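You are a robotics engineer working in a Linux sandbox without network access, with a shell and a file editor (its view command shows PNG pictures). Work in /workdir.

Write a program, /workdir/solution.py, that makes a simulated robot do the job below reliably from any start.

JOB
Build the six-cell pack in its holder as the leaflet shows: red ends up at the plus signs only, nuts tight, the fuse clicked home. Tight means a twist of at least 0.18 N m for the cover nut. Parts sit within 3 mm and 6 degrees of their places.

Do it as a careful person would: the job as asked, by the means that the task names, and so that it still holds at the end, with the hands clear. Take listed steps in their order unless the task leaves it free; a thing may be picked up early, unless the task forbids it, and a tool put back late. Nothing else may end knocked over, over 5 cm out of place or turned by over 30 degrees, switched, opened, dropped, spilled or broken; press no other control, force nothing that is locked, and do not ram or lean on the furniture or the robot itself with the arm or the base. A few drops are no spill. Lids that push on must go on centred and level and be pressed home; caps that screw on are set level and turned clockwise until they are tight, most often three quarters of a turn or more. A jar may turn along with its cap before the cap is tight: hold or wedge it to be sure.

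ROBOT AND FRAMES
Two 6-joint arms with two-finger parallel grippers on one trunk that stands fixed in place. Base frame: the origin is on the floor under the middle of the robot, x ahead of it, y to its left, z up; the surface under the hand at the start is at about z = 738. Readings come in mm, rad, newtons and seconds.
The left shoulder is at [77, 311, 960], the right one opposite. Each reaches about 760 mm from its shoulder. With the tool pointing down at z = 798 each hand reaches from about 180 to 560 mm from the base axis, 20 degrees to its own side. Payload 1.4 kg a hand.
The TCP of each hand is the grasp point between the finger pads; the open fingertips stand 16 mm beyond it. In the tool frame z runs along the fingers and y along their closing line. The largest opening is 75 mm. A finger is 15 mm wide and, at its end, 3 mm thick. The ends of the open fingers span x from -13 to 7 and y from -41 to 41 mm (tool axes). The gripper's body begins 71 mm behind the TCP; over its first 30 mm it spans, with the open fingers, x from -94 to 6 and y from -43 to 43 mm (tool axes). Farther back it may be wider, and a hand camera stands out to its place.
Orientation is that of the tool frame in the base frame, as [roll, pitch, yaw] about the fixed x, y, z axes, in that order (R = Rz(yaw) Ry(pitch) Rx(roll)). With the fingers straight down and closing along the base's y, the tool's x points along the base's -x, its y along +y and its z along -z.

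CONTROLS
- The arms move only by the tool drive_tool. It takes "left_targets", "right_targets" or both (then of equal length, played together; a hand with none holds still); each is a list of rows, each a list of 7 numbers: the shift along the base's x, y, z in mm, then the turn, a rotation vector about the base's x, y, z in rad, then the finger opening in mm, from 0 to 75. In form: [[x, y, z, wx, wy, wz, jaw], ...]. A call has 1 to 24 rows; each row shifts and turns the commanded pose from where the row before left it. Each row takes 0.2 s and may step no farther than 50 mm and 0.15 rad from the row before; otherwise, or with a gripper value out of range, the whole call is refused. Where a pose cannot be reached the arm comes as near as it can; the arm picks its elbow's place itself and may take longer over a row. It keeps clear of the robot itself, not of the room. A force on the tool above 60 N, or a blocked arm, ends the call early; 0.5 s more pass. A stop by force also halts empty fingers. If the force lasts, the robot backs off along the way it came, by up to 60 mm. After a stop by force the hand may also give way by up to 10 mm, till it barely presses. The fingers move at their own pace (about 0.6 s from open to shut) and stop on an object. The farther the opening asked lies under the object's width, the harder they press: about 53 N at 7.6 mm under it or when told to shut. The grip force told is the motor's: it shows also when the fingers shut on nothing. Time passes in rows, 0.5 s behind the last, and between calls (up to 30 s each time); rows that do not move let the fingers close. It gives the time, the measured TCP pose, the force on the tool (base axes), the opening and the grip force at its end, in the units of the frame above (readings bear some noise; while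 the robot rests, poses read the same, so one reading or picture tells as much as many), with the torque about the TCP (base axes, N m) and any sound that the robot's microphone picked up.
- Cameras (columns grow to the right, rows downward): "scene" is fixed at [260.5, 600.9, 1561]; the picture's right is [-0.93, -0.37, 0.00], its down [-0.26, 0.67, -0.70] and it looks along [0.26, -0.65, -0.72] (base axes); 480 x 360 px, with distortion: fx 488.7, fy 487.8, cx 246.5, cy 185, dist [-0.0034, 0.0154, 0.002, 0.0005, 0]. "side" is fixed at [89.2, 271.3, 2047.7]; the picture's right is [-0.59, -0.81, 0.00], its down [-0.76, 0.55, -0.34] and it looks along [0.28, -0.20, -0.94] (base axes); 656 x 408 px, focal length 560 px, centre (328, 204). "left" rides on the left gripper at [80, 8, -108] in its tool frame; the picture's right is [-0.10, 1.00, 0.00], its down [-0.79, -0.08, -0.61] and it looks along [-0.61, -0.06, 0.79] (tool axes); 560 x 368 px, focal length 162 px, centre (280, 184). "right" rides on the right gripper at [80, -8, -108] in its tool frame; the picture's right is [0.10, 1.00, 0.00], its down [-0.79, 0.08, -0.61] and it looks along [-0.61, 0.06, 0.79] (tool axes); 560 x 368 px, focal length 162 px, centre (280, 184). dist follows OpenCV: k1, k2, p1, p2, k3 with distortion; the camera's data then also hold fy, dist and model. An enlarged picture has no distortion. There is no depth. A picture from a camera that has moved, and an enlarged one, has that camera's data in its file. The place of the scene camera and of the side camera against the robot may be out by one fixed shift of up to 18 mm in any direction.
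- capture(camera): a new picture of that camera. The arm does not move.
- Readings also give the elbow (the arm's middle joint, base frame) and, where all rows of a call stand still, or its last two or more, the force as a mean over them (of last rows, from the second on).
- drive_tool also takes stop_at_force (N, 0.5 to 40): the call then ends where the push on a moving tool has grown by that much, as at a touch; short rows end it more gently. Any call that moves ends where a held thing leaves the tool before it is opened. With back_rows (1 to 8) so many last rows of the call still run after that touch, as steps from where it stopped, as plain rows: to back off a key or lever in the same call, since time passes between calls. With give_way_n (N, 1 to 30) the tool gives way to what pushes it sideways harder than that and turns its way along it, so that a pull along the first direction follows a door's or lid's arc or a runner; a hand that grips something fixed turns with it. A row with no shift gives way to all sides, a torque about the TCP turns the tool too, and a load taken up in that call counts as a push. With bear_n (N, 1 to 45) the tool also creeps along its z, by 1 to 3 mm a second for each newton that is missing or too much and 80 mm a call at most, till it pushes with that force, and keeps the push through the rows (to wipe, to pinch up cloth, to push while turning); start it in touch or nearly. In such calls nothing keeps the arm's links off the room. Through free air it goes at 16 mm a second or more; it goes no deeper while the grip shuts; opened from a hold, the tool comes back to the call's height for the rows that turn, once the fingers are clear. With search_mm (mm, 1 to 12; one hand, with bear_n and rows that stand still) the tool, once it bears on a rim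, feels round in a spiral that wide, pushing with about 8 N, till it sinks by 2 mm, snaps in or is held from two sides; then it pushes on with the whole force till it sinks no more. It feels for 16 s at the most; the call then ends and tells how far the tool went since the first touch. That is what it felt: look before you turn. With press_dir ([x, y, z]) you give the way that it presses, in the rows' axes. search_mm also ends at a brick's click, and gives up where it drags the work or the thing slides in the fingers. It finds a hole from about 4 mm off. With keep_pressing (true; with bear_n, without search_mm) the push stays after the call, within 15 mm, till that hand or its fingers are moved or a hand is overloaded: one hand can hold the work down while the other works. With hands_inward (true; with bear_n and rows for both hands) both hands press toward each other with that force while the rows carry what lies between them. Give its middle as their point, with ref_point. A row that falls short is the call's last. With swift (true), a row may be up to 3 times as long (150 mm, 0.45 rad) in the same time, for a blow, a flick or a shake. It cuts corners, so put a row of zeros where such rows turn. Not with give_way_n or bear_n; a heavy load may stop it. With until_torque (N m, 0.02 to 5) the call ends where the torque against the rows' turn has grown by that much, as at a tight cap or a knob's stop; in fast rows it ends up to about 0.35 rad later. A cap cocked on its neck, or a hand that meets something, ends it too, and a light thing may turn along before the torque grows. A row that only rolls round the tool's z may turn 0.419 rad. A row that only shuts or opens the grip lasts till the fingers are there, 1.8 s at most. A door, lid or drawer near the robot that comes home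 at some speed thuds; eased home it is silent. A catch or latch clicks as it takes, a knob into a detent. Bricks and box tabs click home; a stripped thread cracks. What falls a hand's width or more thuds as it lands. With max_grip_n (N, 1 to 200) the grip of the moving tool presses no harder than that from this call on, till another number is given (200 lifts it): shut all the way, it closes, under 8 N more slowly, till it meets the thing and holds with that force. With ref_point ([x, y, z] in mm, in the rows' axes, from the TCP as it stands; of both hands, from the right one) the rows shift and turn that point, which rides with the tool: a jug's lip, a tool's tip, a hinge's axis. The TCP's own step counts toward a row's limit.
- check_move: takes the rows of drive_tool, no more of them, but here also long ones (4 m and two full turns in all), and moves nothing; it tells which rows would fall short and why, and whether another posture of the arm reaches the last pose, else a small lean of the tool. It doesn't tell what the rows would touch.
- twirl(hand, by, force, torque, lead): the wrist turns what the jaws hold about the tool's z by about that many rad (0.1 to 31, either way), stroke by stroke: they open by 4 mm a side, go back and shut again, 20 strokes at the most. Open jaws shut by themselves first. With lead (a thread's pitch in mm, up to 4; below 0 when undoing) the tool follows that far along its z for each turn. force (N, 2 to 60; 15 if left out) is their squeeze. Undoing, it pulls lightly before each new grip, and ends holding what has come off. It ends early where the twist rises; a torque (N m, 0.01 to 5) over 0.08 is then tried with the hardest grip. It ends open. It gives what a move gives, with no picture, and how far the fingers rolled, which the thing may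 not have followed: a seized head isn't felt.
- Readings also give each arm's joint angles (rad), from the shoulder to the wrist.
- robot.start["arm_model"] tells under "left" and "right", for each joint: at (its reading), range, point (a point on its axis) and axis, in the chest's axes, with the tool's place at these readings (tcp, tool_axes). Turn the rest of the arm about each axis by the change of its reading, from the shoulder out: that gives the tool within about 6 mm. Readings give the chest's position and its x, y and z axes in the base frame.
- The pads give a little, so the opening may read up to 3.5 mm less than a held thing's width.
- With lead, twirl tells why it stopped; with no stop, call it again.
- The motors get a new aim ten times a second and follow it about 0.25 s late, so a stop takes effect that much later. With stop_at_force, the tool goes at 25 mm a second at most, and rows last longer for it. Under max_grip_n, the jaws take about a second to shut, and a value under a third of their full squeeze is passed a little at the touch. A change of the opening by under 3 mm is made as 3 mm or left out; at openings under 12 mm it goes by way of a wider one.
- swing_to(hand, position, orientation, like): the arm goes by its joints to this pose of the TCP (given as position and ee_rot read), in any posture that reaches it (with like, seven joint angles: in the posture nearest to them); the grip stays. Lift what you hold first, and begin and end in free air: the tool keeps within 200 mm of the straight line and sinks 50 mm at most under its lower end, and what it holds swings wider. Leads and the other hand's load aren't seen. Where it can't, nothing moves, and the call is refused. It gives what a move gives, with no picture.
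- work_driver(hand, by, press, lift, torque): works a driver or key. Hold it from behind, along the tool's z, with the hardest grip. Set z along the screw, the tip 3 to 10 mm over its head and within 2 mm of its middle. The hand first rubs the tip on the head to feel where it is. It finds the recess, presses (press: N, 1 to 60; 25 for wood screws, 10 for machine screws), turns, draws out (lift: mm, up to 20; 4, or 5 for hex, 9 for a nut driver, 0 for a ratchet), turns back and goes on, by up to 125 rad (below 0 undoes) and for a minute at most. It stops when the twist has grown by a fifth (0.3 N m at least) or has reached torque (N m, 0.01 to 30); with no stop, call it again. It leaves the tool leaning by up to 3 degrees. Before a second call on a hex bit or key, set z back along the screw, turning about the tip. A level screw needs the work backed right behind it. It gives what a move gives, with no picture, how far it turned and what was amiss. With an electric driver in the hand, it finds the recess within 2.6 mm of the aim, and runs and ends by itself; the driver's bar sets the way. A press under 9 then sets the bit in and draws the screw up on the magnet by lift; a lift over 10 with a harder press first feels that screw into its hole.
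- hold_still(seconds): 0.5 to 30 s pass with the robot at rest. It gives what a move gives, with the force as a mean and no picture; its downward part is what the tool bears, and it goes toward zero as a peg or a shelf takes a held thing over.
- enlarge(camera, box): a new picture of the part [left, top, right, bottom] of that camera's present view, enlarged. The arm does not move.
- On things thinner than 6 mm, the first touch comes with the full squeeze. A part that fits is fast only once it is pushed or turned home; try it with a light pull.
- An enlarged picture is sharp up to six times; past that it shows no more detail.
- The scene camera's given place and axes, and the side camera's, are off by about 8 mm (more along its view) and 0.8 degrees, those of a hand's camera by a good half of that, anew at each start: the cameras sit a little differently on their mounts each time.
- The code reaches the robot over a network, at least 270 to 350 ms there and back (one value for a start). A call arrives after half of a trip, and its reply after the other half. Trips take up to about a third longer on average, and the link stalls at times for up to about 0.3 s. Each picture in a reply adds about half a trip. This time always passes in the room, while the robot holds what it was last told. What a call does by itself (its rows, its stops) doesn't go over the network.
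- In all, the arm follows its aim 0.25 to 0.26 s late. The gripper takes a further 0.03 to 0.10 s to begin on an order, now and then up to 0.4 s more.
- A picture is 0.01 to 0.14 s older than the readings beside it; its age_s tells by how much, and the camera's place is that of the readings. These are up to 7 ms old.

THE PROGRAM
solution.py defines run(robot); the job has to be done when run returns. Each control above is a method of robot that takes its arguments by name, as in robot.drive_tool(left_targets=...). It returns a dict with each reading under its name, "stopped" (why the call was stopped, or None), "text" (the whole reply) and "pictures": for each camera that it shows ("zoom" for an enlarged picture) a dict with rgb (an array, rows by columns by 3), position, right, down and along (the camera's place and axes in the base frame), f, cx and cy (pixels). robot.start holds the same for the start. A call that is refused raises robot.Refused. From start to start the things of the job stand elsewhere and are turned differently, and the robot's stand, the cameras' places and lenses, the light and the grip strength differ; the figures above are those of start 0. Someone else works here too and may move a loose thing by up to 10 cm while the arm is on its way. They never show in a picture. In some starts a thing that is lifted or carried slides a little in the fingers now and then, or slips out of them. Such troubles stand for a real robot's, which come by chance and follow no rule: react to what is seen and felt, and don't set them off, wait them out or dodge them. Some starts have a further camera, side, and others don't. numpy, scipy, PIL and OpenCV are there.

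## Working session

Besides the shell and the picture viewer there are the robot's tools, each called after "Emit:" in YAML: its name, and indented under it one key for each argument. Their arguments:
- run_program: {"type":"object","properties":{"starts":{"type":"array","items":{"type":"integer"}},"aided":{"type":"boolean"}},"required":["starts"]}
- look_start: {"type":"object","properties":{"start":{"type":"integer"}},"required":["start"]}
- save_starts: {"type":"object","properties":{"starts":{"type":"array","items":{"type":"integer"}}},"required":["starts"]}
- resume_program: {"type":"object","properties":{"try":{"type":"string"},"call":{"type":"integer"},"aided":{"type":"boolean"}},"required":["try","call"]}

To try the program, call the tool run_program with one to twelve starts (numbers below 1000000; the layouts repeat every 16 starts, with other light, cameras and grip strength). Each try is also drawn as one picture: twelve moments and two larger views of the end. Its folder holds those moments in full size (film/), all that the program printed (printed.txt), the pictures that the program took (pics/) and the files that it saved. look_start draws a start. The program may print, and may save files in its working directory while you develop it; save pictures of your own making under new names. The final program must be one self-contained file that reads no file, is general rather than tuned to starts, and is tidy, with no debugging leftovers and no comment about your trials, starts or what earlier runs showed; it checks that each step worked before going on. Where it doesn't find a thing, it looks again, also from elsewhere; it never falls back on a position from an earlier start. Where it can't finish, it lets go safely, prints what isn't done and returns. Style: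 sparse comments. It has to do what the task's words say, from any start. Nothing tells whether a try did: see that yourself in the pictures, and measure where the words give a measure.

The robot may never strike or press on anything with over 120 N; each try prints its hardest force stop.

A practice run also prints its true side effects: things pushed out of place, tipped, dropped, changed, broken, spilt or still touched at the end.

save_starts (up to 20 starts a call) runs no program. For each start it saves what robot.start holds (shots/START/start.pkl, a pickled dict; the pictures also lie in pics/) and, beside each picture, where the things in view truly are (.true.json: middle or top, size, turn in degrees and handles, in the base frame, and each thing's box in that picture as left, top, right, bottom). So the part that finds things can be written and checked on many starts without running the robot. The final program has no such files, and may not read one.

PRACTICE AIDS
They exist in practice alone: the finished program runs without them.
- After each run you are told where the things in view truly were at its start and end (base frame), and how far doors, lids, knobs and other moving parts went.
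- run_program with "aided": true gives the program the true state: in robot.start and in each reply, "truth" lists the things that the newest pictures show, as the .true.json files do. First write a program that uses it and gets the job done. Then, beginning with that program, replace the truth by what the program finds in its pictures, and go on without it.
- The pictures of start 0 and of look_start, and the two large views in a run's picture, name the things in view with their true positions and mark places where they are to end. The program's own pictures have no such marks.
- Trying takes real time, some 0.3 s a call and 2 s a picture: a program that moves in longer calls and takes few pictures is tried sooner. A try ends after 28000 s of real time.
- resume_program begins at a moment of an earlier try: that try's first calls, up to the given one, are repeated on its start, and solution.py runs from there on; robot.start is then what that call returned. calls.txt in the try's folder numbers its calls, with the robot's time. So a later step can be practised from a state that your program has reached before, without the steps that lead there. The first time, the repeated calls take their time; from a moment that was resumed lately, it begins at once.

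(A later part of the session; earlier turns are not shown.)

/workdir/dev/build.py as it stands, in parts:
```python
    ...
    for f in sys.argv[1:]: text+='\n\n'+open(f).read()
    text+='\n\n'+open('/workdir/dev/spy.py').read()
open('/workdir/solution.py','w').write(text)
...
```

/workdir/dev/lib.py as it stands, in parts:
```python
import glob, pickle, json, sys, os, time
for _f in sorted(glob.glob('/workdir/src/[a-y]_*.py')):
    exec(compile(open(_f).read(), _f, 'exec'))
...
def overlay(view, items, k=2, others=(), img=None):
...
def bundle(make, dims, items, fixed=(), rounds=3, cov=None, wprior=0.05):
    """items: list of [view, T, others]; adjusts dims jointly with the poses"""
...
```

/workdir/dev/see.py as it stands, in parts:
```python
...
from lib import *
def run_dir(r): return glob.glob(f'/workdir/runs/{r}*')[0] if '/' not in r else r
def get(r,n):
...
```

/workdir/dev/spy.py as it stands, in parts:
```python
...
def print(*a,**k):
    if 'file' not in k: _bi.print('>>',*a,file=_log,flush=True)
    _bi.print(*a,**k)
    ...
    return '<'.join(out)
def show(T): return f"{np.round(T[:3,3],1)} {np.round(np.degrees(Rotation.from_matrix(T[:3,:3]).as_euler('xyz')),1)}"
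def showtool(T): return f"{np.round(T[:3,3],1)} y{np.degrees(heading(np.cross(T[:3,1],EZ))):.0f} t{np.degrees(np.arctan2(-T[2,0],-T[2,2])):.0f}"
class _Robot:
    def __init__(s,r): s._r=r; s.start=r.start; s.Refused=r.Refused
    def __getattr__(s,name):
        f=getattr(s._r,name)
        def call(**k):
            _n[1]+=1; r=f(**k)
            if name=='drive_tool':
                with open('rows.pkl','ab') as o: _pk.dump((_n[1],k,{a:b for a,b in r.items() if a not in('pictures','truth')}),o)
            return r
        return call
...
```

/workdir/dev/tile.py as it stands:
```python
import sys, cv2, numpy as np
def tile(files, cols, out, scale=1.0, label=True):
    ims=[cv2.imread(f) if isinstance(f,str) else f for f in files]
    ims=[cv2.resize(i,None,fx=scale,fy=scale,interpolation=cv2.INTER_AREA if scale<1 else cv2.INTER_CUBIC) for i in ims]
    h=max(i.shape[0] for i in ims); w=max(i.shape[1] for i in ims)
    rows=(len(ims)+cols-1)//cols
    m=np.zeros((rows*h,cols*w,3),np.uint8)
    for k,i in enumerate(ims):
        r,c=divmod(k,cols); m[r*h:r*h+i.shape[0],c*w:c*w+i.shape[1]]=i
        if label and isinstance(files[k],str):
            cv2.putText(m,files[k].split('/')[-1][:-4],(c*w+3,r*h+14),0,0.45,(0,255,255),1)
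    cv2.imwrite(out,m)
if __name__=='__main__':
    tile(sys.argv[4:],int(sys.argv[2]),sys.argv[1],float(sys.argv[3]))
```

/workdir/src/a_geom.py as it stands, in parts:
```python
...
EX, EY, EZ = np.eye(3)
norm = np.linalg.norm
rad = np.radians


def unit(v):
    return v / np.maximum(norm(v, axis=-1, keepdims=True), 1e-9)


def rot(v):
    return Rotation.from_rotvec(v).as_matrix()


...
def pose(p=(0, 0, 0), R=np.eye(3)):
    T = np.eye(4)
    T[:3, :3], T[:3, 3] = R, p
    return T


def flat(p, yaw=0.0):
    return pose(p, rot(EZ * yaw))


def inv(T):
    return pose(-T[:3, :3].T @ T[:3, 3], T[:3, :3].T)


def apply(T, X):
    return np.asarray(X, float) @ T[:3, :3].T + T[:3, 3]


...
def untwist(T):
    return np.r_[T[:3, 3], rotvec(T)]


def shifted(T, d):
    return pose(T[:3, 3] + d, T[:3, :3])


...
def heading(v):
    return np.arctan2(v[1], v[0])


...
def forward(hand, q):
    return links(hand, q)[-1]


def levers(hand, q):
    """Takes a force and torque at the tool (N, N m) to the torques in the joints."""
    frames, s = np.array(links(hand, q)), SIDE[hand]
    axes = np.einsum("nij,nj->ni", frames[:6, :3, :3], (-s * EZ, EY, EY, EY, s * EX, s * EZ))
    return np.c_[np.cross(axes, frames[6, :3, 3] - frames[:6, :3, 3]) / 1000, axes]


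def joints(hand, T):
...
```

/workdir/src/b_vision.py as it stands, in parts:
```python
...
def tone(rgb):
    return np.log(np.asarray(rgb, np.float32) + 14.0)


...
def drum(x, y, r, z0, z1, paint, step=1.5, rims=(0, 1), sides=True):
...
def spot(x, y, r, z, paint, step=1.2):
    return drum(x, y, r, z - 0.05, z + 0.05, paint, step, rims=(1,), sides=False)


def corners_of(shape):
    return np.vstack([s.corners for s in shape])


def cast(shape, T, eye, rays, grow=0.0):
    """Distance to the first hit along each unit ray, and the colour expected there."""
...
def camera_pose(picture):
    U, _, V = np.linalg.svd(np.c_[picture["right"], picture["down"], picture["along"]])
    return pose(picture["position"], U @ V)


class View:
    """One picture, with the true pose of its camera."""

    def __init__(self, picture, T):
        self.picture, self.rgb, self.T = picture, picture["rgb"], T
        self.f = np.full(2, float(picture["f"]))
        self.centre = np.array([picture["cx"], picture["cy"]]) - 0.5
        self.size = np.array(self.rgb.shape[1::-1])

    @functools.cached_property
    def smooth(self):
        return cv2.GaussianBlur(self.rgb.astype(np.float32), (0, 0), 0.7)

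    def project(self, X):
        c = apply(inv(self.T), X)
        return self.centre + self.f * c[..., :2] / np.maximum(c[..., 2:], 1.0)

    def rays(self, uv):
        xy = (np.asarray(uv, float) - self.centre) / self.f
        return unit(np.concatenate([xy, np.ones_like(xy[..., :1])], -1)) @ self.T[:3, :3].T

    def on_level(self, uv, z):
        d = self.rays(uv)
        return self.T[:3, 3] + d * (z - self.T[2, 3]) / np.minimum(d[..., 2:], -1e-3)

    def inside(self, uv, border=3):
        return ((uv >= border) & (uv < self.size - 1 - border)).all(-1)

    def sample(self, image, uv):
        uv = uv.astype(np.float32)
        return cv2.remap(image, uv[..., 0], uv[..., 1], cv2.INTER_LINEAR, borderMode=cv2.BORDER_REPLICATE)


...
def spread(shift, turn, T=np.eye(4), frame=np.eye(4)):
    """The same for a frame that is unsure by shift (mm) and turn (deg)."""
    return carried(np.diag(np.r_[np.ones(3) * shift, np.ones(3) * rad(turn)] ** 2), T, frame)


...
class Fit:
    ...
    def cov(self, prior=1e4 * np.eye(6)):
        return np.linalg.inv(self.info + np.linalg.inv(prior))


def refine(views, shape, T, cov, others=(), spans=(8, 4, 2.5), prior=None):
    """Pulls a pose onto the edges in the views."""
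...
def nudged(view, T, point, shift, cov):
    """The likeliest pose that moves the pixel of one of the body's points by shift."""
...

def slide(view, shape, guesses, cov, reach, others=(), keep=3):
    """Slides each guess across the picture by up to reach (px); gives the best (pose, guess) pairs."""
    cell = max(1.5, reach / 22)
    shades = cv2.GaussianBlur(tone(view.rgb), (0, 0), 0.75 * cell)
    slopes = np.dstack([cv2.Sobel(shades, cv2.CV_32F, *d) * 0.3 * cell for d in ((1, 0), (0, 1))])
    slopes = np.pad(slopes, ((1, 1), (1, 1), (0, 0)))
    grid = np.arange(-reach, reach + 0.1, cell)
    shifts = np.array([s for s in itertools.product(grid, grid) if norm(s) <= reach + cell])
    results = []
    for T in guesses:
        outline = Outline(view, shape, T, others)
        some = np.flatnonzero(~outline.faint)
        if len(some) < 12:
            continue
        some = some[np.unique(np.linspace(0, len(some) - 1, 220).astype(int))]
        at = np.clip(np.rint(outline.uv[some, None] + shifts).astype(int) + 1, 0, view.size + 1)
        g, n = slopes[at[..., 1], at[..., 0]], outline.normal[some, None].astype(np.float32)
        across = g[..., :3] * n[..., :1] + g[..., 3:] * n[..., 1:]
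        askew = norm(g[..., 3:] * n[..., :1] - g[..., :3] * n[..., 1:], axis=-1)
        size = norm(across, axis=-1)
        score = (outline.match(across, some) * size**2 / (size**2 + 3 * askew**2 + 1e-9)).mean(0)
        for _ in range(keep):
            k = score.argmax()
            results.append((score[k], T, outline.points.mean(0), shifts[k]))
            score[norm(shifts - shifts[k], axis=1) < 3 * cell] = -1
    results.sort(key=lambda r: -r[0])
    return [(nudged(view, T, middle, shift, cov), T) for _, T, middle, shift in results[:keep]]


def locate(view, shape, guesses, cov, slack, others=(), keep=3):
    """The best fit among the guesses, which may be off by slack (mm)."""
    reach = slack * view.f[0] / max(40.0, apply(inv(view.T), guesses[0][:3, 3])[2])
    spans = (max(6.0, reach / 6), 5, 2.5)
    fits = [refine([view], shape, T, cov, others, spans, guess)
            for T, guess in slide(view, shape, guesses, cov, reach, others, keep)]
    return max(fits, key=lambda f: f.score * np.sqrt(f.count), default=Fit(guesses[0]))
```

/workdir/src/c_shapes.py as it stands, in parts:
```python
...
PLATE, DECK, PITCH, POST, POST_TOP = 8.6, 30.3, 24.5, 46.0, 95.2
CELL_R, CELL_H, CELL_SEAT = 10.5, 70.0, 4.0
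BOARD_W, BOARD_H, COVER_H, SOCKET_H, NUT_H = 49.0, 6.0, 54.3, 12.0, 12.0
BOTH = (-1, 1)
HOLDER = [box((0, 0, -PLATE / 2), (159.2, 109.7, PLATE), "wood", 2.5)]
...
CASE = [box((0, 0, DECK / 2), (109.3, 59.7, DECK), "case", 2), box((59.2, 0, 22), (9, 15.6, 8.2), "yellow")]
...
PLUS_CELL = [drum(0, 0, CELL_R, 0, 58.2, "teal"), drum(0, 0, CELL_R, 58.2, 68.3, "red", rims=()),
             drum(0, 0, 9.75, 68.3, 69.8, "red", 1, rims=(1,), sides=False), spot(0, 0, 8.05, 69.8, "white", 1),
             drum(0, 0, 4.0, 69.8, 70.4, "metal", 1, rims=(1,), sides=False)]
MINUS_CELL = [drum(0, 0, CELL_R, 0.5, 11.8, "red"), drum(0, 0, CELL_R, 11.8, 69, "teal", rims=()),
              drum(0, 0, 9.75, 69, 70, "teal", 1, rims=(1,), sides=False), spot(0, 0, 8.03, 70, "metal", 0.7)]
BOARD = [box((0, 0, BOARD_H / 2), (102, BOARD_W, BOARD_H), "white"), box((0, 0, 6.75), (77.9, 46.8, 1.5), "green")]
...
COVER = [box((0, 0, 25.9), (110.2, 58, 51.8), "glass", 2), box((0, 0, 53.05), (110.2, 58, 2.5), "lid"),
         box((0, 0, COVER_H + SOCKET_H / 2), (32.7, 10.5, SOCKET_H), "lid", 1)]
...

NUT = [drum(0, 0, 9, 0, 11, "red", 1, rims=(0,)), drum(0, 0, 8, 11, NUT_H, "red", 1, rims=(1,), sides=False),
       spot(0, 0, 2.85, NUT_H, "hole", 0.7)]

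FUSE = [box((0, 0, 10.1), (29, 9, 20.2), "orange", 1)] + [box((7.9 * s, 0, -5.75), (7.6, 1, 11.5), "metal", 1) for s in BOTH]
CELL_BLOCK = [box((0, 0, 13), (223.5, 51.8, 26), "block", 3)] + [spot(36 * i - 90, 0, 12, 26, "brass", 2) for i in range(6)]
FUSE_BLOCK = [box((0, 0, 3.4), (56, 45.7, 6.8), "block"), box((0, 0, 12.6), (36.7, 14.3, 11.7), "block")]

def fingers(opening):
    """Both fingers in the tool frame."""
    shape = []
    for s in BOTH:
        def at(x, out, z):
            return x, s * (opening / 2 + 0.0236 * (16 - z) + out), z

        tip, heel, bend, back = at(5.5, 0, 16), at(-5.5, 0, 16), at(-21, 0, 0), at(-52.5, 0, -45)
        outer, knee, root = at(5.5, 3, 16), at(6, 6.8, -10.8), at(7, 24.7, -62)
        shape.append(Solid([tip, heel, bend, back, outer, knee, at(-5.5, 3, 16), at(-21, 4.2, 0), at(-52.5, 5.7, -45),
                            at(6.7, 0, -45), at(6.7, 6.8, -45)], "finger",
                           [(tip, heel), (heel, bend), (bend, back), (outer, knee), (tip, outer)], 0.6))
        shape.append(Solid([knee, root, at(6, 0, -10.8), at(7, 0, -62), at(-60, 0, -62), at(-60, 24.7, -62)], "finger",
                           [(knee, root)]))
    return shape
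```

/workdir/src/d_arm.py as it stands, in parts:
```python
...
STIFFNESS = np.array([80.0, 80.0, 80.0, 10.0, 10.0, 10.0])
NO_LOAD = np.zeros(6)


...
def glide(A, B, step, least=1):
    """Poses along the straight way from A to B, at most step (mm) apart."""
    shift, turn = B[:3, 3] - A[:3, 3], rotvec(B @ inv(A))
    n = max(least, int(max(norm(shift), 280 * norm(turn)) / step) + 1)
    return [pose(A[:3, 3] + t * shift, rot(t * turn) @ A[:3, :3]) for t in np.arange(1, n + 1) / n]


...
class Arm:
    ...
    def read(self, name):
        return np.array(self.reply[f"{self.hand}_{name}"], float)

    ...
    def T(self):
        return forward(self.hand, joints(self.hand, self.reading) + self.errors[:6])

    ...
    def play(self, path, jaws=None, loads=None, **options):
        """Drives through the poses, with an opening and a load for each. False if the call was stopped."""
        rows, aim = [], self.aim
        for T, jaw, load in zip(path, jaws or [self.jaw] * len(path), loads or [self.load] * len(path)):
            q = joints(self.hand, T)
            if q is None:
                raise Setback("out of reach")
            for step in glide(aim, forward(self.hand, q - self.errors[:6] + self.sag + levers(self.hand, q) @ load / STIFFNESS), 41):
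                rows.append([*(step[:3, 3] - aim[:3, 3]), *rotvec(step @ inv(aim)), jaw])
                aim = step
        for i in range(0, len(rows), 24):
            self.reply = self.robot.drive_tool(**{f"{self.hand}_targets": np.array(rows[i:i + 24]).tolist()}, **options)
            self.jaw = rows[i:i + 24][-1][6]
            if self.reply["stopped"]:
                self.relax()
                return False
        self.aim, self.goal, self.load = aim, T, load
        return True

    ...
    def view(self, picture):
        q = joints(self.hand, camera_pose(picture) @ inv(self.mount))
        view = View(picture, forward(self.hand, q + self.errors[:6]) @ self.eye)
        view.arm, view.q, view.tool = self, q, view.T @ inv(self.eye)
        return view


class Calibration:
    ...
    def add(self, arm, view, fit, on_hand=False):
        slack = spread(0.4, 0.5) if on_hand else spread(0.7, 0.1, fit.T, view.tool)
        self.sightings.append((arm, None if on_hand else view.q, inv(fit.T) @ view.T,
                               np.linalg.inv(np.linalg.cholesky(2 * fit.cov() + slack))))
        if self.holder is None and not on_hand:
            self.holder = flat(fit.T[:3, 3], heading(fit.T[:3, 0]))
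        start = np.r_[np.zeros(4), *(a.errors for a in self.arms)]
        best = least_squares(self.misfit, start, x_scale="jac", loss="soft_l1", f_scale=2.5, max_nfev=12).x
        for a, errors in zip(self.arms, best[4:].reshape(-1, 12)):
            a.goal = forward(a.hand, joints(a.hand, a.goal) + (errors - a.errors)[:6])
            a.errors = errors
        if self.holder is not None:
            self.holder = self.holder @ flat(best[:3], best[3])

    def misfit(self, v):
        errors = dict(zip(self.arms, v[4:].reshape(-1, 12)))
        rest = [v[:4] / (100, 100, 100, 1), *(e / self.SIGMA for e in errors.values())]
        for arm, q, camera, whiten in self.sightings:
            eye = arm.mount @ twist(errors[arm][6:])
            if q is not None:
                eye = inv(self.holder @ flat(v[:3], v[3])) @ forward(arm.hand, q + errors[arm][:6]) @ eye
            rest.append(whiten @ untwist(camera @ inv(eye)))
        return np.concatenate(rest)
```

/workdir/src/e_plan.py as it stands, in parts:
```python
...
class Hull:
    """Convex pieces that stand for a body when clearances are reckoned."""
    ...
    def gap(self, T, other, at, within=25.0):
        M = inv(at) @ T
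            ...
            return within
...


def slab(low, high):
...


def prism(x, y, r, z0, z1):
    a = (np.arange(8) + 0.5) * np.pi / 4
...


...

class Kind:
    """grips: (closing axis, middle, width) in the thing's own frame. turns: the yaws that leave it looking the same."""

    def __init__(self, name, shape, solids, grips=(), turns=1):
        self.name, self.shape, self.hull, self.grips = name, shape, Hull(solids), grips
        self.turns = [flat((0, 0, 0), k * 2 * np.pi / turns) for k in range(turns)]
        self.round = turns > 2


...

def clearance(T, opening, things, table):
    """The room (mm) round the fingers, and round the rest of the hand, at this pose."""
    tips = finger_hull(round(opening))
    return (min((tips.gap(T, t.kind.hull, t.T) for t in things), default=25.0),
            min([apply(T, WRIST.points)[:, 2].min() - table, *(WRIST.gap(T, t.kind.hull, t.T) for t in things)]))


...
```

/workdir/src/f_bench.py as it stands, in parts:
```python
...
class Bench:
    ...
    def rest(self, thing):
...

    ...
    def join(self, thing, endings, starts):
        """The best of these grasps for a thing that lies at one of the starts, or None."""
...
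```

```bash
cd /workdir && python - <<'E'
p='src/d_arm.py'; s=open(p).read()
s=s.replace('''NO_LOAD = np.zeros(6)
''','''DROOP = np.array([1, 1.01, 1, 0.993, 1, 1])
NO_LOAD = np.zeros(6)
''')
s=s.replace("return forward(self.hand, joints(self.hand, self.reading) + self.errors[:6])","return forward(self.hand, DROOP * joints(self.hand, self.reading) + self.errors[:6])")
s=s.replace('''            for step in glide(aim, forward(self.hand, q - self.errors[:6] + self.sag + levers(self.hand, q) @ load / STIFFNESS), 41):
''','''            q = (q - self.errors[:6]) / DROOP + self.sag + levers(self.hand, q) @ load / STIFFNESS
            for step in glide(aim, forward(self.hand, q), 41):
''')
s=s.replace("q = joints(self.hand, camera_pose(picture) @ inv(self.mount))","q = DROOP * joints(self.hand, camera_pose(picture) @ inv(self.mount))")
s=s.replace('''best = least_squares(self.misfit, start, x_scale="jac", loss="soft_l1", f_scale=2.5, max_nfev=12).x''','''best = least_squares(self.misfit, start, method="lm", x_scale="jac", ftol=1e-2).x''')
s=s.replace('''            rest.append(whiten @ untwist(camera @ inv(eye)))
''','''            miss = whiten @ untwist(camera @ inv(eye))
            rest.append(miss / (1 + (miss / 4) ** 2) ** 0.2)
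''')
open(p,'w').write(s)

p='src/c_shapes.py'; s=open(p).read()
s=s.replace('''NUT = [drum(0, 0, 9, 0, 11, "red", 1, rims=(0,)), drum(0, 0, 8, 11, NUT_H, "red", 1, rims=(1,), sides=False),
       spot(0, 0, 2.85, NUT_H, "hole", 0.7)]''','''NUT = [drum(0, 0, 9, 1, 11, "red", 1), drum(0, 0, 8, 0, NUT_H, "red", 1, sides=False), spot(0, 0, 2.85, NUT_H, "hole", 0.7)]''')
open(p,'w').write(s)
E
cd dev; ls ../runs/024_start0/v ../runs/020_start0/v | grep png | tr '\n' ' '; grep -h 'pic' ../runs/024_start0/log.txt | cut -c1-80; grep NUT ../runs/020_start0/log.txt | cut -c1-60 | head -8
```

```text
0002.png 0005.png 0009.png 0014.png 0015.png 0017.png 0018.png 0020.png 0021.png 0023.png 0024.png 0026.png 0027.png 0029.png 0030.png 0032.png 0033.png 0035.png 0036.png 0038.png 0039.png 0041.png 0042.png 0045.png 0003.png 0008.png 0019.png 0029.png 0040.png 0052.png 0063.png 0074.png 0085.png 0094.png 0105.png 0116.png CONFIG 30 [-1.5  0.   8.5] 2.5 5 pic 8 [61.0] [-16.0] 
CONFIG 30 [-1.5  0.   8.5] 2.5 1 pic 29 [2.0] [-56.0] 
CONFIG 20 (-2, 0, 8) 1.5 5 pic 52 [-43.0] [-65.0] 
CONFIG 45 (-1, 0, 6) 1.5 5 pic 74 [-50.0] [-62.0] 
CONFIG 65 (0, 0, 3) 1.0 5 pic 94 [-48.0] [-113.0] 
CONFIG 75 (0, 0, -4) 1.0 5 pic 116 [-92.0] [-159.0] 
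  @2 fit<sight NUT s0.91 n104 [424.1 -82.  735. ] [-0.   0.1
  @5 fit<sight NUT s0.90 n108 [423.4 -81.4 735.6] [-0.   0.1
  @9 fit<sight_held NUT s0.70 n62 [417.4 -81.8 770.2] [ 1.3 
  @14 find<__call__ NUT s1.00 n76 [ 526.2 -114.6  847.2] [ -
  @15 find<__call__ NUT s0.72 n34 [ 524.  -116.2  850.8] [ -
  @17 find<__call__ NUT s1.00 n77 [ 524.7 -116.4  840.3] [ -
  @18 find<__call__ NUT s0.79 n26 [ 523.7 -118.9  843.9] [ -
  @20 find<__call__ NUT s0.99 n76 [ 525.1 -116.8  837.6] [ -
```

```bash
cd /workdir/dev; cat > fitnut.py <<'E'
from see import *
def make(r=9,h=12,c=1,rc=8,hole=2.85):
    return [drum(0, 0, r, c, h-c, "red", 1), drum(0, 0, rc, 0, h, "red", 1, sides=False), spot(0, 0, hole, h, "hole", 0.7)]
items=[]
for r,n in [('020',2),('020',5),('020',9)]:
    v=get(r,n); x=v.fits[0]; items.append([v,x['T'],x['others']])
d=bundle(make,dict(r=9,h=12,c=1,rc=8,hole=2.85),items,fixed=('r',))
ims=[]
for v,T,o in items:
    u=v.project(apply(T,(0,0,6))).astype(int)*3; print(T[:3,3])
    for im in (cv2.resize(v.rgb[:,:,::-1],None,fx=3,fy=3,interpolation=cv2.INTER_CUBIC),overlay(v,[(make(**d),T)],3,o)):
        ims.append(cv2.getRectSubPix(im,(480,440),(float(u[0]),float(u[1])))[::-1,::-1])
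cv2.imwrite('/workdir/out/a.png',np.vstack([np.hstack(ims[::2]),np.hstack(ims[1::2])]))
E
python fitnut.py
```

```text
round 0 score 0.846 step 0.103
round 1 score 0.866 step 0.04
round 2 score 0.865 step 0.013
{'h': (12.05, 0.07), 'c': (1.09, 0.03), 'rc': (8.01, 0.03), 'hole': (2.77, 0.03)}
[424.29 -81.98 734.82]
[423.36 -81.45 735.58]
[419.98 -81.55 769.09]
```

View /workdir/out/a.png

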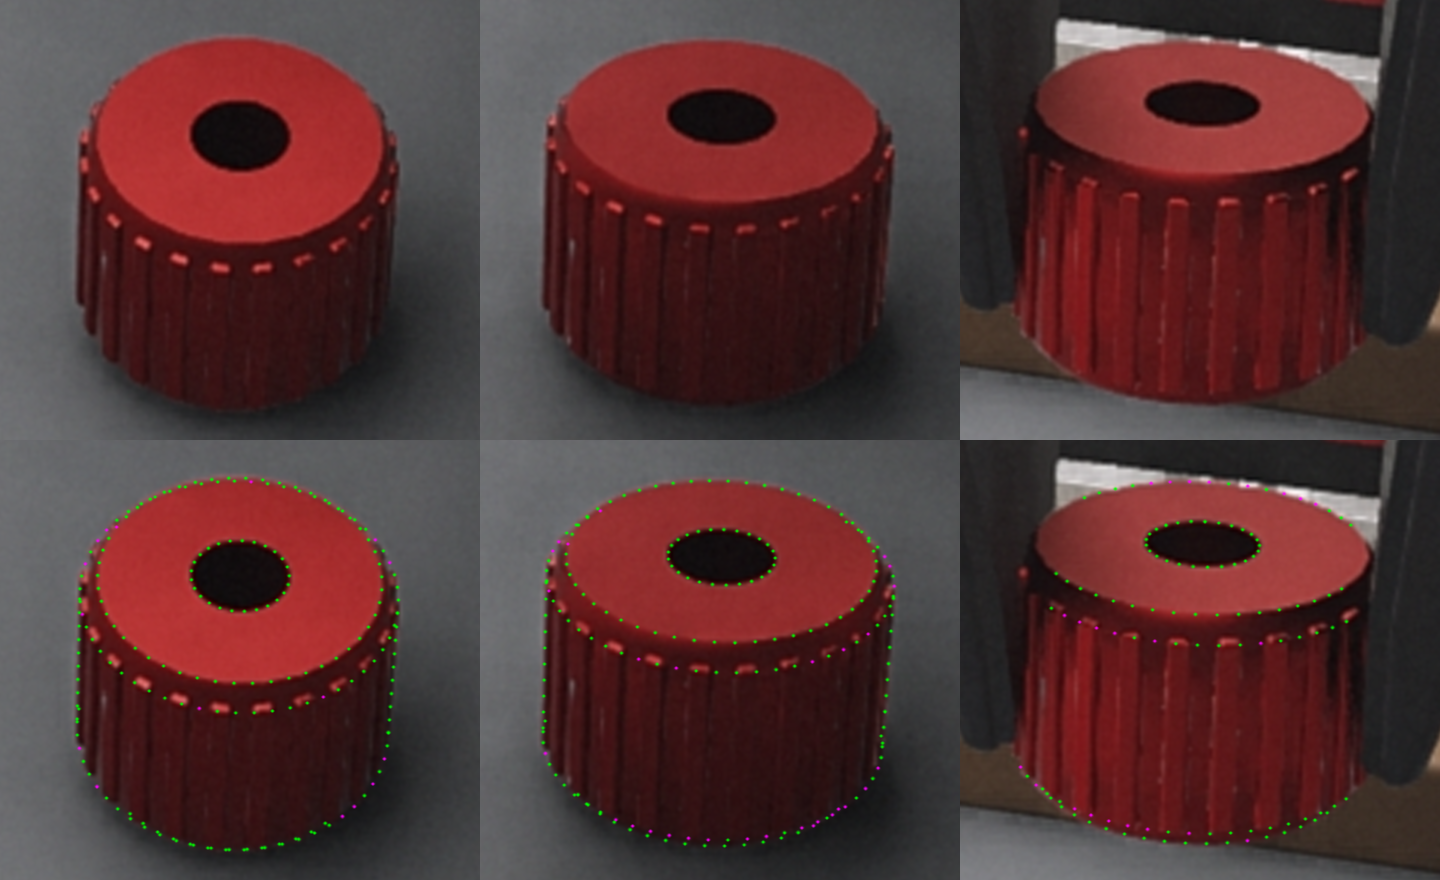

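```bash
cd /workdir && python - <<'E'
p='src/c_shapes.py'; s=open(p).read()
s=s.replace('''NUT = [drum(0, 0, 9, 1, 11, "red", 1), drum(0, 0, 8, 0, NUT_H, "red", 1, sides=False), spot(0, 0, 2.85, NUT_H, "hole", 0.7)]''',
'''NUT = [drum(0, 0, 8.45, 0, 1, "red", 0.8, rims=(0,), sides=False), drum(0, 0, 9, 1, 10.6, "red", 0.8, rims=()),
       drum(0, 0, 8, 10.6, NUT_H, "red", 0.8, rims=(1,), sides=False), spot(0, 0, 2.8, NUT_H, "hole", 0.7)]''')
open(p,'w').write(s)

p='src/b_vision.py'; s=open(p).read()
s=s.replace('''    def project(self, X):''','''    @functools.cached_property
    def shades(self):
        """Each pixel's colour against that of the grey table."""
        shades = tone(self.smooth)
        return shades - np.median(shades[::8, ::8], axis=(0, 1))

    def project(self, X):''')
s+='''

def agreement(view, shape, T, others):
    """The share of a shape's image that has the hue it should have."""
    uv, eye = view.project(apply(T, corners_of(shape))), view.T[:3, 3]
    uv = np.dstack(np.meshgrid(*np.linspace(uv.min(0), uv.max(0), 30).T)).reshape(-1, 2)
    depth, colour = cast(shape, T, eye, view.rays(uv))
    shown = np.isfinite(depth + colour[:, 0]) & view.inside(uv)
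    for body, at, grow in others:
        shown &= cast(body, at, eye, view.rays(uv), grow)[0] > depth
    wanted, seen = (c[shown] - c[shown].mean(1, keepdims=True) for c in (tone(colour), view.sample(view.shades, uv[None])[0]))
    alike = (norm(unit(seen) - unit(wanted), axis=1) < 0.7) & (norm(seen, axis=1) > 0.2 * norm(wanted, axis=1))
    return np.where(norm(wanted, axis=1) > 0.2, alike, norm(seen, axis=1) < 0.3).sum() / max(1, shown.sum())
'''
open(p,'w').write(s)

p='src/e_plan.py'; s=open(p).read()
a=s.index('class Kind:'); b=s.index('def clearance(')
s=s[:a]+'''def resting(height, roll=0):
    return pose(EZ * height, rot(EX * rad(roll)))


class Kind:
    """cue: the colour it is noticed by. faces: how it may rest on the table. turns: the yaws that leave it looking the same.

    grips: (closing axis, middle, width) in its own frame. weight: in newtons.
    """

    def __init__(self, name, shape, solids, cue="warm", faces=(np.eye(4),), turns=1, grips=(), weight=0.0):
        self.name, self.shape, self.hull, self.cue, self.faces = name, shape, Hull(solids), cue, faces
        self.turns = [flat((0, 0, 0), k * 2 * np.pi / turns) for k in range(turns)]
        self.round, self.grips, self.weight = turns > 2, grips, weight


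PLUS, MINUS = (Kind(name, shape, [prism(0, 0, CELL_R, 0, CELL_H)], "cool", [resting(0), resting(CELL_R, 90)], 24,
                    [(EX, EZ * (CELL_H - 5.5), 2 * CELL_R)], 0.65)
               for name, shape in (("red-up cell", PLUS_CELL), ("red-down cell", MINUS_CELL)))
COVER_NUT = Kind("nut", NUT, [prism(0, 0, 9, 0, NUT_H)], "warm", [resting(0), resting(8.6, 90)], 24, [(EX, EZ * 8, 18)])
CONTACT_BOARD = Kind("contact board", BOARD, [slab((-51, -24.5, 0), (51, 24.5, 8))], "cool",
                     grips=[(EY, EZ * 5, BOARD_W)], weight=0.2)
PACK_COVER = Kind("cover", COVER, [slab((-55, -29, 0), (55, 29, COVER_H)), slab((-16.4, -5, 0), (16.4, 5, COVER_H + SOCKET_H))],
                  "dark", [resting(0), resting(29, 90)], 2,
                  [(EY, EZ * (COVER_H - 12), 58), (EX, EZ * (COVER_H + 8), 32.7), (EY, EZ * (COVER_H + 8), 10.5)], 0.3)
PLUG_FUSE = Kind("fuse", FUSE, [slab((-14.5, -4.5, 0), (14.5, 4.5, 20.2)), slab((-11.7, -0.5, -11.5), (11.7, 0.5, 0))],
                 "warm", [resting(4.5, 90), resting(18.5)], 2, [(EX, EZ * 13, 29)])
PACK_HOLDER = Kind("holder", HOLDER, [slab((-80, -55, -PLATE), (80, 55, 1)), slab((-60.5, -35.6, 0), (60.5, 35.6, 9.2))])
CELL_CASE = Kind("case", CASE, [slab((-55, -30, 0), (64, 30, DECK)), *(prism(POST * s, 0, 2.4, DECK, POST_TOP) for s in BOTH)])
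PACK = Kind("holder with its case", HOLDER + CASE, [slab((-80, -55, -PLATE), (80, 55, 1))], faces=[resting(PLATE)])
CELL_RACK = Kind("cell block", CELL_BLOCK, [slab((-112, -26, 0), (112, 26, 26))], turns=2)
FUSE_RACK = Kind("fuse block", FUSE_BLOCK, [slab((-28, -23, 0), (28, 23, 7)), slab((-18.4, -7.2, 7), (18.4, 7.2, 18.5))],
                 faces=[resting(0), resting(18.5, 180)], turns=2)


class Thing:
    def __init__(self, kind, T):
        self.kind, self.T = kind, T

    @property
    def corners(self):
        return apply(self.T, corners_of(self.kind.shape))

    @property
    def middle(self):
        return apply(self.T, self.kind.hull.middle)

    @property
    def upright(self):
        return self.T[2, 2] > 0.8

    @property
    def face(self):
        """Its pose at the origin when it rests level on the same face as now."""
        return max(self.kind.faces, key=lambda face: face[2, :3] @ self.T[2, :3])


'''+s[b:]
open(p,'w').write(s)
E
mv src/f_bench.py exp/old_bench.py
cat > src/f_scene.py <<'E'


# ------------------------------------------------------------ finding things

AREA = np.array([(190, -520), (735, 520)])
STOCK = {CELL_RACK: 1, CONTACT_BOARD: 1, PLUS: 3, MINUS: 3, PACK_COVER: 1, FUSE_RACK: 1, PLUG_FUSE: 1, COVER_NUT: 2}
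CUES = {"warm": (4.5, 0, -4.5), "cool": (-5, 5, 0), "dark": (-1.6, -1.6, -1.6)}


def on_table(T, shift, height, lean, turn):
    """Covariance of the pose of a thing that rests on something."""
    return spread((shift, shift, height), (lean, lean, turn), T, flat(T[:3, 3]))


class Scene:
    """What lies where. The pack's parts are in built, the holder and the case first; all else is loose."""

    def __init__(self):
        self.built, self.loose, self.table = [], [], 738.0

    def rest(self, *things):
        return [t for t in self.built + self.loose if t not in things]

    def scenery(self, view, middle, *things):
        """The other bodies that may hide a place, or lie behind it."""
        near = [t for t in self.rest(*things) if norm(t.middle - middle) < 150 + t.kind.hull.radius]
        return [(fingers(view.arm.width), view.tool, 1.5), *((t.kind.shape, t.T, 0.0) for t in near)]

    def patches(self, view, cue):
        """(pixel, radius in mm) of each patch of this colour that no known thing explains, the largest first."""
        mask = (view.shades @ np.float32(CUES[cue]) > 1).astype(np.uint8)
        for shape, T in [(fingers(view.arm.width), view.tool), *((t.kind.shape, t.T) for t in self.rest())]:
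            for solid in shape:
                outline = cv2.convexHull(np.int32(view.project(apply(T, solid.corners)).round()))
                cv2.polylines(cv2.fillConvexPoly(mask, outline, 0), [outline], True, 0, 7)
        _, _, stats, middles = cv2.connectedComponentsWithStats(cv2.morphologyEx(mask, cv2.MORPH_OPEN, np.ones((3, 3))))
        places = view.on_level(middles[1:], self.table + 25)
        radii = np.sqrt(stats[1:, 4] / np.pi) * apply(inv(view.T), places)[:, 2] / view.f[0]
        near = ((places[:, :2] > AREA[0] - 40) & (places[:, :2] < AREA[1] + 40)).all(1)
        return sorted(zip(middles[1:][near], radii[near]), key=lambda patch: -patch[1])

    def trial(self, view, kind, guesses, cov, slack):
        """(how sure, thing) for the best of the guesses."""
        others = self.scenery(view, guesses[0][:3, 3])
        fit = locate(view, kind.shape, guesses, cov, slack, others, 2 + len(guesses) // 6)
        if fit.count > 20:
            fit = refine([view], kind.shape, fit.T, cov, others, (5, 2.5))
        thing = Thing(kind, fit.T)
        if (fit.count < 25 or view.inside(view.project(thing.corners)).mean() < 0.8
                or (thing.middle[:2] != np.clip(thing.middle[:2], *AREA)).any()
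                or any(kind.hull.gap(thing.T, t.kind.hull, t.T) < -4 for t in self.rest() if t.kind is not CELL_RACK)):
            return 0.0, thing
        return fit.score * agreement(view, kind.shape, fit.T, others), thing

    def trials(self, view, kind, uv, radius):
        """One for each face on which a thing that shows as this patch may rest."""
        size = kind.hull.radius
        if not 0.12 * size < radius < 1.3 * size:
            return
        for face in kind.faces:
            middle = apply(face, kind.hull.middle)
            at = view.on_level(uv, self.table + middle[2])
            period = 360 / len(kind.turns) if abs(face[2, 2]) > 0.9 else 360
            guesses = [flat(at, yaw) @ pose(-middle) @ face for yaw in rad(np.arange(0, period, 10 if size > 80 else 15))]
            height, lean = {PACK: (20, 4), PLUG_FUSE: (3, 15)}.get(kind, (2, 0.5))
            turn = 8 if period > 15 else 0.1
            yield self.trial(view, kind, guesses, lambda T: on_table(T, size, height, lean, turn), 3 + 0.6 * size)

    def search(self, view, kinds):
        """Gives the things of these kinds, all of one cue, that the view shows and that are not yet known."""
        tried = []
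        while fresh := [p for p in self.patches(view, kinds[0].cue) if all(norm(p[0] - uv) > 2 for uv in tried)]:
            for uv, radius in fresh:
                tried.append(uv)
                sure, thing = max((t for kind in kinds for t in self.trials(view, kind, uv, radius)), key=FIRST, default=(0, None))
                if sure > 0.5:
                    yield thing
                    break

    def lacking(self, kind):
        return STOCK[kind] - sum(t.kind is kind for t in self.rest())

    def search_rack(self, view, rack):
        holes = [rack.T @ pose((36 * i - 90, 0, 6)) for i in range(6)]
        for T in sorted(holes, key=lambda T: norm(T[:3, 3] - view.T[:3, 3])):
            if all(norm(t.T[:3, 3] - T[:3, 3]) > 12 for t in self.rest(rack)):
                sure, cell = max((self.trial(view, kind, [T], spread(3, 0.5), 4) for kind in (PLUS, MINUS)), key=FIRST)
                if sure > 0.5:
                    self.loose.append(cell)

    def take_stock(self, view):
        for thing in self.loose:
            fit = locate(view, thing.kind.shape, [thing.T], on_table(thing.T, 5, 1, 0.3, 0.5), 10,
                         self.scenery(view, thing.middle, thing), 1)
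            thing.T = fit.T if fit.good else thing.T
        for kinds in [CELL_RACK], [CONTACT_BOARD], [PLUS, MINUS], [PACK_COVER], [FUSE_RACK], [PLUG_FUSE], [COVER_NUT]:
            for thing in itertools.islice(self.search(view, kinds), max(0, sum(map(self.lacking, kinds)))):
                self.loose.append(thing)
            for rack in [t for t in self.loose if t.kind is kinds[0] is CELL_RACK]:
                self.search_rack(view, rack)
E
python - <<'E'
p='/workdir/src/a_geom.py'; s=open(p).read()
s=s.replace("rad = np.radians\n","rad = np.radians\nFIRST = operator.itemgetter(0)\n")
open(p,'w').write(s)
p='/workdir/src/c_shapes.py'; s=open(p).read()
s=s.replace("def fingers(opening):","@functools.cache\ndef fingers(opening):")
open(p,'w').write(s)
p='/workdir/src/b_vision.py'; s=open(p).read()
s=s.replace("def slide(view, shape, guesses, cov, reach","def slide(view, shape, guesses, reach")
s=s.replace('''gives the best (pose, guess) pairs."""''','''gives the best as (guess, point on it, shift)."""''')
s=s.replace('''    results.sort(key=lambda r: -r[0])
    return [(nudged(view, T, middle, shift, cov), T) for _, T, middle, shift in results[:keep]]''','''    return [result[1:] for result in sorted(results, key=FIRST, reverse=True)[:keep]]''')
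s=s.replace('''    """The best fit among the guesses, which may be off by slack (mm)."""''','''    """The best fit among the guesses, which may be off by slack (mm). cov may be a function of the guess."""''')
s=s.replace('''    spans = (max(6.0, reach / 6), 5, 2.5)
    fits = [refine([view], shape, T, cov, others, spans, guess)
            for T, guess in slide(view, shape, guesses, cov, reach, others, keep)]
''','''    spans, fits = (max(6.0, reach / 6), 5, 2.5), []
    for guess, point, shift in slide(view, shape, guesses, reach, others, keep):
        unsure = cov(guess) if callable(cov) else cov
        fits.append(refine([view], shape, nudged(view, guess, point, shift, unsure), unsure, others, spans, guess))
''')
open(p,'w').write(s)
E
cat > dev/det.py <<'E'
from see import *
src=open('/workdir/dev/spy.py').read(); exec(src[src.index('def show('):src.index('class _Robot')])
class A: width=75.0
V='-v' in sys.argv
_t=Scene.trial
def trial(self,view,kind,*a):
    s,t=_t(self,view,kind,*a); t.sure=s; LOG.append((s,t))
    if V and s>0.1: print('      ',kind.name,round(s,2),show(t.T))
    return s,t
Scene.trial=trial; ims=[]
for r in [x for x in sys.argv[1:] if x[0]!='-']:
    t0=time.time(); sc=Scene(); H=None; LOG=[]
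    for n in (11,20):
        v=get(r,n); v.arm=A
        p=next(Scene().search(v,[PACK]),None)
        if p is None: print(r,n,'NO PACK'); continue
        if H is None: H=flat(p.T[:3,3],heading(p.T[:3,0])); sc.built=[Thing(PACK_HOLDER,H),Thing(CELL_CASE,H)]; sc.table=H[2,3]-PLATE
        D=H@inv(p.T); v.T=D@v.T; v.tool=D@v.tool; k=len(sc.loose); sc.take_stock(v)
    print(r,'%.0fs'%(time.time()-t0),'second',len(sc.loose)-k,'lack',{k.name:sc.lacking(k) for k in STOCK if sc.lacking(k)},' '.join(f"{t.kind.name[:5]}:{t.sure:.2f}" for t in sc.loose),'| rej',[(t.kind.name[:6],round(float(s),2)) for s,t in LOG if t not in sc.loose and s>0.38 and t.kind is not PACK])
    for t in sc.loose:
        if t.T[2,2]<0.99: print('    ',t.kind.name,show(shifted(t.T,-EZ*sc.table)))
    im=overlay(v,[(t.kind.shape,t.T) for t in sc.loose],1)[::-1,::-1]; ims.append(im[100:650,250:1150])
while len(ims)%2: ims.append(0*ims[0])
cv2.imwrite('/workdir/out/a.png',np.vstack([np.hstack(ims[i:i+2]) for i in range(0,len(ims),2)]))
E
cd dev; export OMP_NUM_THREADS=1 OPENBLAS_NUM_THREADS=1; (python det.py 026_start{0,1/,2,3,4,5} 2>&1 | tail -30) ; 
```

```text
During handling of the above exception, another exception occurred:

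Traceback (most recent call last):
  File "/workdir/dev/det.py", line 15, in <module>
    p=next(Scene().search(v,[PACK]),None)
  File "/workdir/src/f_scene.py", line 75, in search
    sure, thing = max((t for kind in kinds for t in self.trials(view, kind, uv, radius)), key=FIRST, default=(0, None))
                  ~~~^^^^^^^^^^^^^^^^^^^^^^^^^^^^^^^^^^^^^^^^^^^^^^^^^^^^^^^^^^^^^^^^^^^^^^^^^^^^^^^^^^^^^^^^^^^^^^^^^^
  File "/workdir/src/f_scene.py", line 75, in <genexpr>
    sure, thing = max((t for kind in kinds for t in self.trials(view, kind, uv, radius)), key=FIRST, default=(0, None))
                                                    ~~~~~~~~~~~^^^^^^^^^^^^^^^^^^^^^^^^
  File "/workdir/src/f_scene.py", line 67, in trials
    yield self.trial(view, kind, guesses, lambda T: on_table(T, size, height, lean, turn), 3 + 0.6 * size)
          ~~~~~~~~~~^^^^^^^^^^^^^^^^^^^^^^^^^^^^^^^^^^^^^^^^^^^^^^^^^^^^^^^^^^^^^^^^^^^^^^^^^^^^^^^^^^^^^^
  File "/workdir/dev/det.py", line 7, in trial
    s,t=_t(self,view,kind,*a); t.sure=s; LOG.append((s,t))
        ~~^^^^^^^^^^^^^^^^^^^
  File "/workdir/src/f_scene.py", line 47, in trial
    fit = refine([view], kind.shape, fit.T, cov, others, (5, 2.5))
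  File "/workdir/src/b_vision.py", line 239, in refine
    prior, stiffness = T if prior is None else prior, np.linalg.inv(cov)
                                                      ~~~~~~~~~~~~~^^^^^
numpy.linalg.LinAlgError: 0-dimensional array given. Array must be at least two-dimensional
```

```bash
cd /workdir && python - <<'E'
p='/workdir/src/b_vision.py'; s=open(p).read()
s=s.replace(" cov may be a function of the guess.","")
a=s.index("    spans, fits = (max(6.0"); b=s.index("    return max(fits")
s=s[:a]+'''    fits = [refine([view], shape, nudged(view, *result, cov), cov, others, (max(6.0, reach / 6), 5, 2.5), result[0])
            for result in slide(view, shape, guesses, reach, others, keep)]
'''+s[b:]
open(p,'w').write(s)
p='/workdir/src/f_scene.py'; s=open(p).read()
s=s.replace("lambda T: on_table(T, size,","on_table(face, size,")
open(p,'w').write(s)
p='/workdir/dev/see.py'; s=open(p).read()
s=s.replace("def run_dir(r): return glob.glob(f'/workdir/runs/{r}*')[0] if '/' not in r else r","def run_dir(r): return sorted(glob.glob(f'/workdir/runs/{r.replace(\".\",\"_start\")}*'))[0]")
open(p,'w').write(s)
p='/workdir/dev/lib.py'; s=open(p).read()
s=s.replace("for _f in","os.environ['OMP_NUM_THREADS']=os.environ['OPENBLAS_NUM_THREADS']='1'\nfor _f in",1)
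open(p,'w').write(s)
E
cd dev; (python det.py 026.{6,7,8,9,10,12} > /tmp/b.txt 2>&1 &  python det.py 026.{0,1,2,3,4,5} 2>&1 | tail -30; wait; cat /tmp/b.txt) ; 
```

```text
026.0 29s second 1 lack {} cell :0.63 red-u:0.62 red-d:0.53 red-d:0.76 conta:0.79 red-u:0.83 red-u:0.89 cover:0.89 fuse :0.84 fuse:0.97 nut:0.89 nut:0.87 red-d:0.69 | rej [('red-do', 0.5), ('red-up', 0.82), ('red-do', 0.5), ('red-do', 0.7), ('cover', 0.49), ('fuse b', 0.48), ('fuse', 0.61), ('nut', 0.74), ('nut', 0.79), ('red-up', 0.4)]
     fuse [411.  -35.6   1.9] [  92.5   -1.1 -121.3]
026.1 38s second 3 lack {} cell :0.68 conta:0.54 red-u:0.74 red-u:0.55 red-u:0.61 cover:0.85 fuse :0.85 fuse:0.96 nut:0.58 nut:0.68 red-d:0.82 red-d:0.84 red-d:0.86 | rej [('red-do', 0.4), ('red-do', 0.45), ('red-up', 0.66), ('red-do', 0.44), ('red-do', 0.65), ('cover', 0.67), ('fuse b', 0.48), ('fuse', 0.46), ('nut', 0.54), ('nut', 0.53), ('red-up', 0.45), ('red-up', 0.48), ('red-up', 0.48)]
     fuse [361.8  52.6   3.2] [86.6 -3.4 26.8]
     nut [565.6 -83.    8.2] [ 90.    0.  -68.9]
026.2 45s second 5 lack {} conta:0.63 red-u:0.71 red-u:0.66 cover:0.94 fuse :0.77 fuse:0.88 nut:0.54 nut:0.85 cell :0.82 red-d:0.75 red-d:0.75 red-d:0.77 red-u:0.76 | rej [('cover', 0.7), ('fuse b', 0.46), ('nut', 0.81), ('red-do', 0.42)]
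     red-up cell [370.7 255.8   9.2] [  90.1    0.  -112.7]
     fuse [259.8 102.    3.2] [86.7 -1.2 10.1]
     nut [716.7   5.4   8.7] [ 90.    0.  155.4]
     nut [312.5  44.7   8.1] [90.   0.  29.2]
026.3 35s second 0 lack {} cell :0.67 red-d:0.53 red-d:0.69 red-d:0.79 conta:0.87 red-u:0.79 red-u:0.85 red-u:0.83 cover:0.90 fuse :0.77 fuse:0.95 nut:0.84 nut:0.83 | rej [('red-up', 0.46), ('red-up', 0.69), ('red-do', 0.5), ('red-do', 0.45), ('cover', 0.47), ('fuse b', 0.74), ('fuse', 0.46), ('nut', 0.39), ('nut', 0.4), ('nut', 0.71), ('nut', 0.68)]
     fuse [523.4 208.7   4.7] [ 83.8  14.1 -31.1]
026.4 49s second 4 lack {} conta:0.58 red-u:0.69 red-u:0.58 red-u:0.67 cover:0.74 fuse :0.94 fuse:0.91 nut:0.54 nut:0.56 cell :0.74 red-d:0.64 red-d:0.75 red-d:0.72 | rej [('cell b', 0.39), ('red-do', 0.56), ('red-do', 0.39), ('cover', 0.52), ('fuse b', 0.61), ('fuse', 0.59), ('nut', 0.51), ('nut', 0.47), ('red-up', 0.43), ('red-up', 0.42)]
     red-up cell [374.9 290.    9. ] [ 90.1  -0.  -88.6]
     fuse [344.8  73.3   3.5] [86.2  3.  51.4]
     nut [ 538.4 -165.1    8.2] [ 90.    0.  158.9]
026.5 48s second 4 lack {} conta:0.84 red-u:0.94 red-u:0.79 red-u:0.81 cover:0.90 fuse :0.75 fuse:0.98 nut:0.88 nut:0.90 cell :0.81 red-d:0.71 red-d:0.76 red-d:0.74 | rej [('cell b', 0.42), ('red-do', 0.39), ('red-do', 0.42), ('red-up', 0.86), ('red-do', 0.62), ('cover', 0.68), ('fuse b', 0.55), ('nut', 0.81), ('nut', 0.87)]
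     fuse block [432.7 134.5  16.7] [-180.    -0.2   89.3]
     fuse [398.8  -3.    3. ] [ 90.5   0.1 -84.9]
026.6 44s second 3 lack {'red-up cell': -1} cell :0.69 conta:0.75 red-u:0.69 red-u:0.85 red-u:0.71 red-u:0.57 cover:0.86 fuse :0.85 fuse:0.93 nut:0.76 nut:0.77 red-d:0.78 red-d:0.80 red-d:0.67 | rej [('red-do', 0.41), ('red-up', 0.4), ('red-do', 0.39), ('red-up', 0.47), ('red-do', 0.48), ('red-do', 0.41), ('cover', 0.49), ('fuse b', 0.62), ('fuse', 0.5), ('nut', 0.75), ('nut', 0.77), ('red-up', 0.43), ('red-up', 0.43)]
     red-up cell [633.5 307.   10.6] [90.   0.  92.7]
     fuse block [438.9 212.6  17.3] [179.9   0.   92.7]
     fuse [376.1 162.3   4.7] [89.8  2.8 68.4]
     nut [ 531.9 -130.7    8.2] [ 90.    0.  158.4]
026.7 35s second 0 lack {} cell :0.72 red-d:0.62 red-d:0.63 red-d:0.77 conta:0.89 red-u:0.87 red-u:0.77 red-u:0.82 cover:0.90 fuse :0.94 fuse:0.94 nut:0.83 nut:0.84 | rej [('red-up', 0.4), ('red-up', 0.61), ('red-do', 0.51), ('red-do', 0.43), ('red-do', 0.44), ('red-do', 0.42), ('fuse b', 0.56), ('nut', 0.8), ('nut', 0.82)]
     fuse [293.3  17.7   2.5] [89.5  0.4 74.3]
     nut [ 501.4 -389.8    8.2] [90.  -0.  90.3]
     nut [ 509.2 -252.8    8.3] [90.  -0.  96.6]
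026.8 39s second 0 lack {} cell :0.63 red-d:0.55 red-d:0.57 red-d:0.72 conta:0.60 red-u:0.68 red-u:0.69 red-u:0.74 cover:0.94 fuse :0.86 fuse:0.91 nut:0.66 nut:0.94 | rej [('red-up', 0.39), ('red-do', 0.41), ('red-do', 0.39), ('red-do', 0.4), ('cover', 0.55), ('fuse b', 0.49), ('fuse', 0.51), ('nut', 0.54), ('nut', 0.84)]
     fuse [495.3 -24.7   4. ] [88.2  0.2 30. ]
     nut [ 538.8 -186.7    8.1] [ 90.    0.  156.2]
     nut [ 639.1 -125.2    8.5] [ 90.    0.  166.5]
026.9 32s second 0 lack {} cell :0.51 red-u:0.67 red-d:0.65 red-d:0.67 red-d:0.79 conta:0.81 red-u:0.79 red-u:0.81 cover:0.64 fuse :0.94 fuse:0.96 nut:0.79 nut:0.76 | rej [('red-up', 0.38), ('red-up', 0.51), ('red-do', 0.45), ('red-up', 0.41), ('red-do', 0.42), ('cover', 0.57), ('fuse b', 0.57), ('fuse', 0.4), ('nut', 0.76), ('nut', 0.76)]
     fuse [342.9 -56.3   2.1] [  91.1    0.3 -112.5]
     nut [ 518.2 -364.1    8.3] [90.  -0.  92.5]
     nut [ 570.6 -279.4    8.5] [ 90.   -0.  -80.6]
026.10 40s second 0 lack {} cell :0.68 red-d:0.60 red-d:0.70 red-d:0.75 conta:0.81 red-u:0.84 red-u:0.76 red-u:0.74 cover:0.94 fuse :0.84 fuse:0.76 nut:0.90 nut:0.81 | rej [('red-up', 0.7), ('red-do', 0.49), ('cover', 0.72), ('fuse b', 0.54), ('nut', 0.73), ('nut', 0.78)]
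     fuse [436.3  75.3   4.8] [ 78.9  15.3 142.4]
026.12 38s second 1 lack {} cell :0.64 red-d:0.56 red-d:0.62 red-d:0.78 conta:0.79 red-u:0.77 red-u:0.74 cover:0.96 fuse :0.79 fuse:0.87 nut:0.76 nut:0.71 red-u:0.77 | rej [('red-up', 0.38), ('red-up', 0.66), ('red-do', 0.45), ('red-up', 0.48), ('cover', 0.51), ('fuse b', 0.46), ('fuse', 0.5), ('nut', 0.7), ('nut', 0.7), ('red-up', 0.66), ('red-do', 0.41), ('red-do', 0.6)]
     fuse block [447.5  99.4  17.9] [179.8  -0.2  86.6]
     fuse [319.2  40.    2.5] [  92.    -1.2 -134.6]
```

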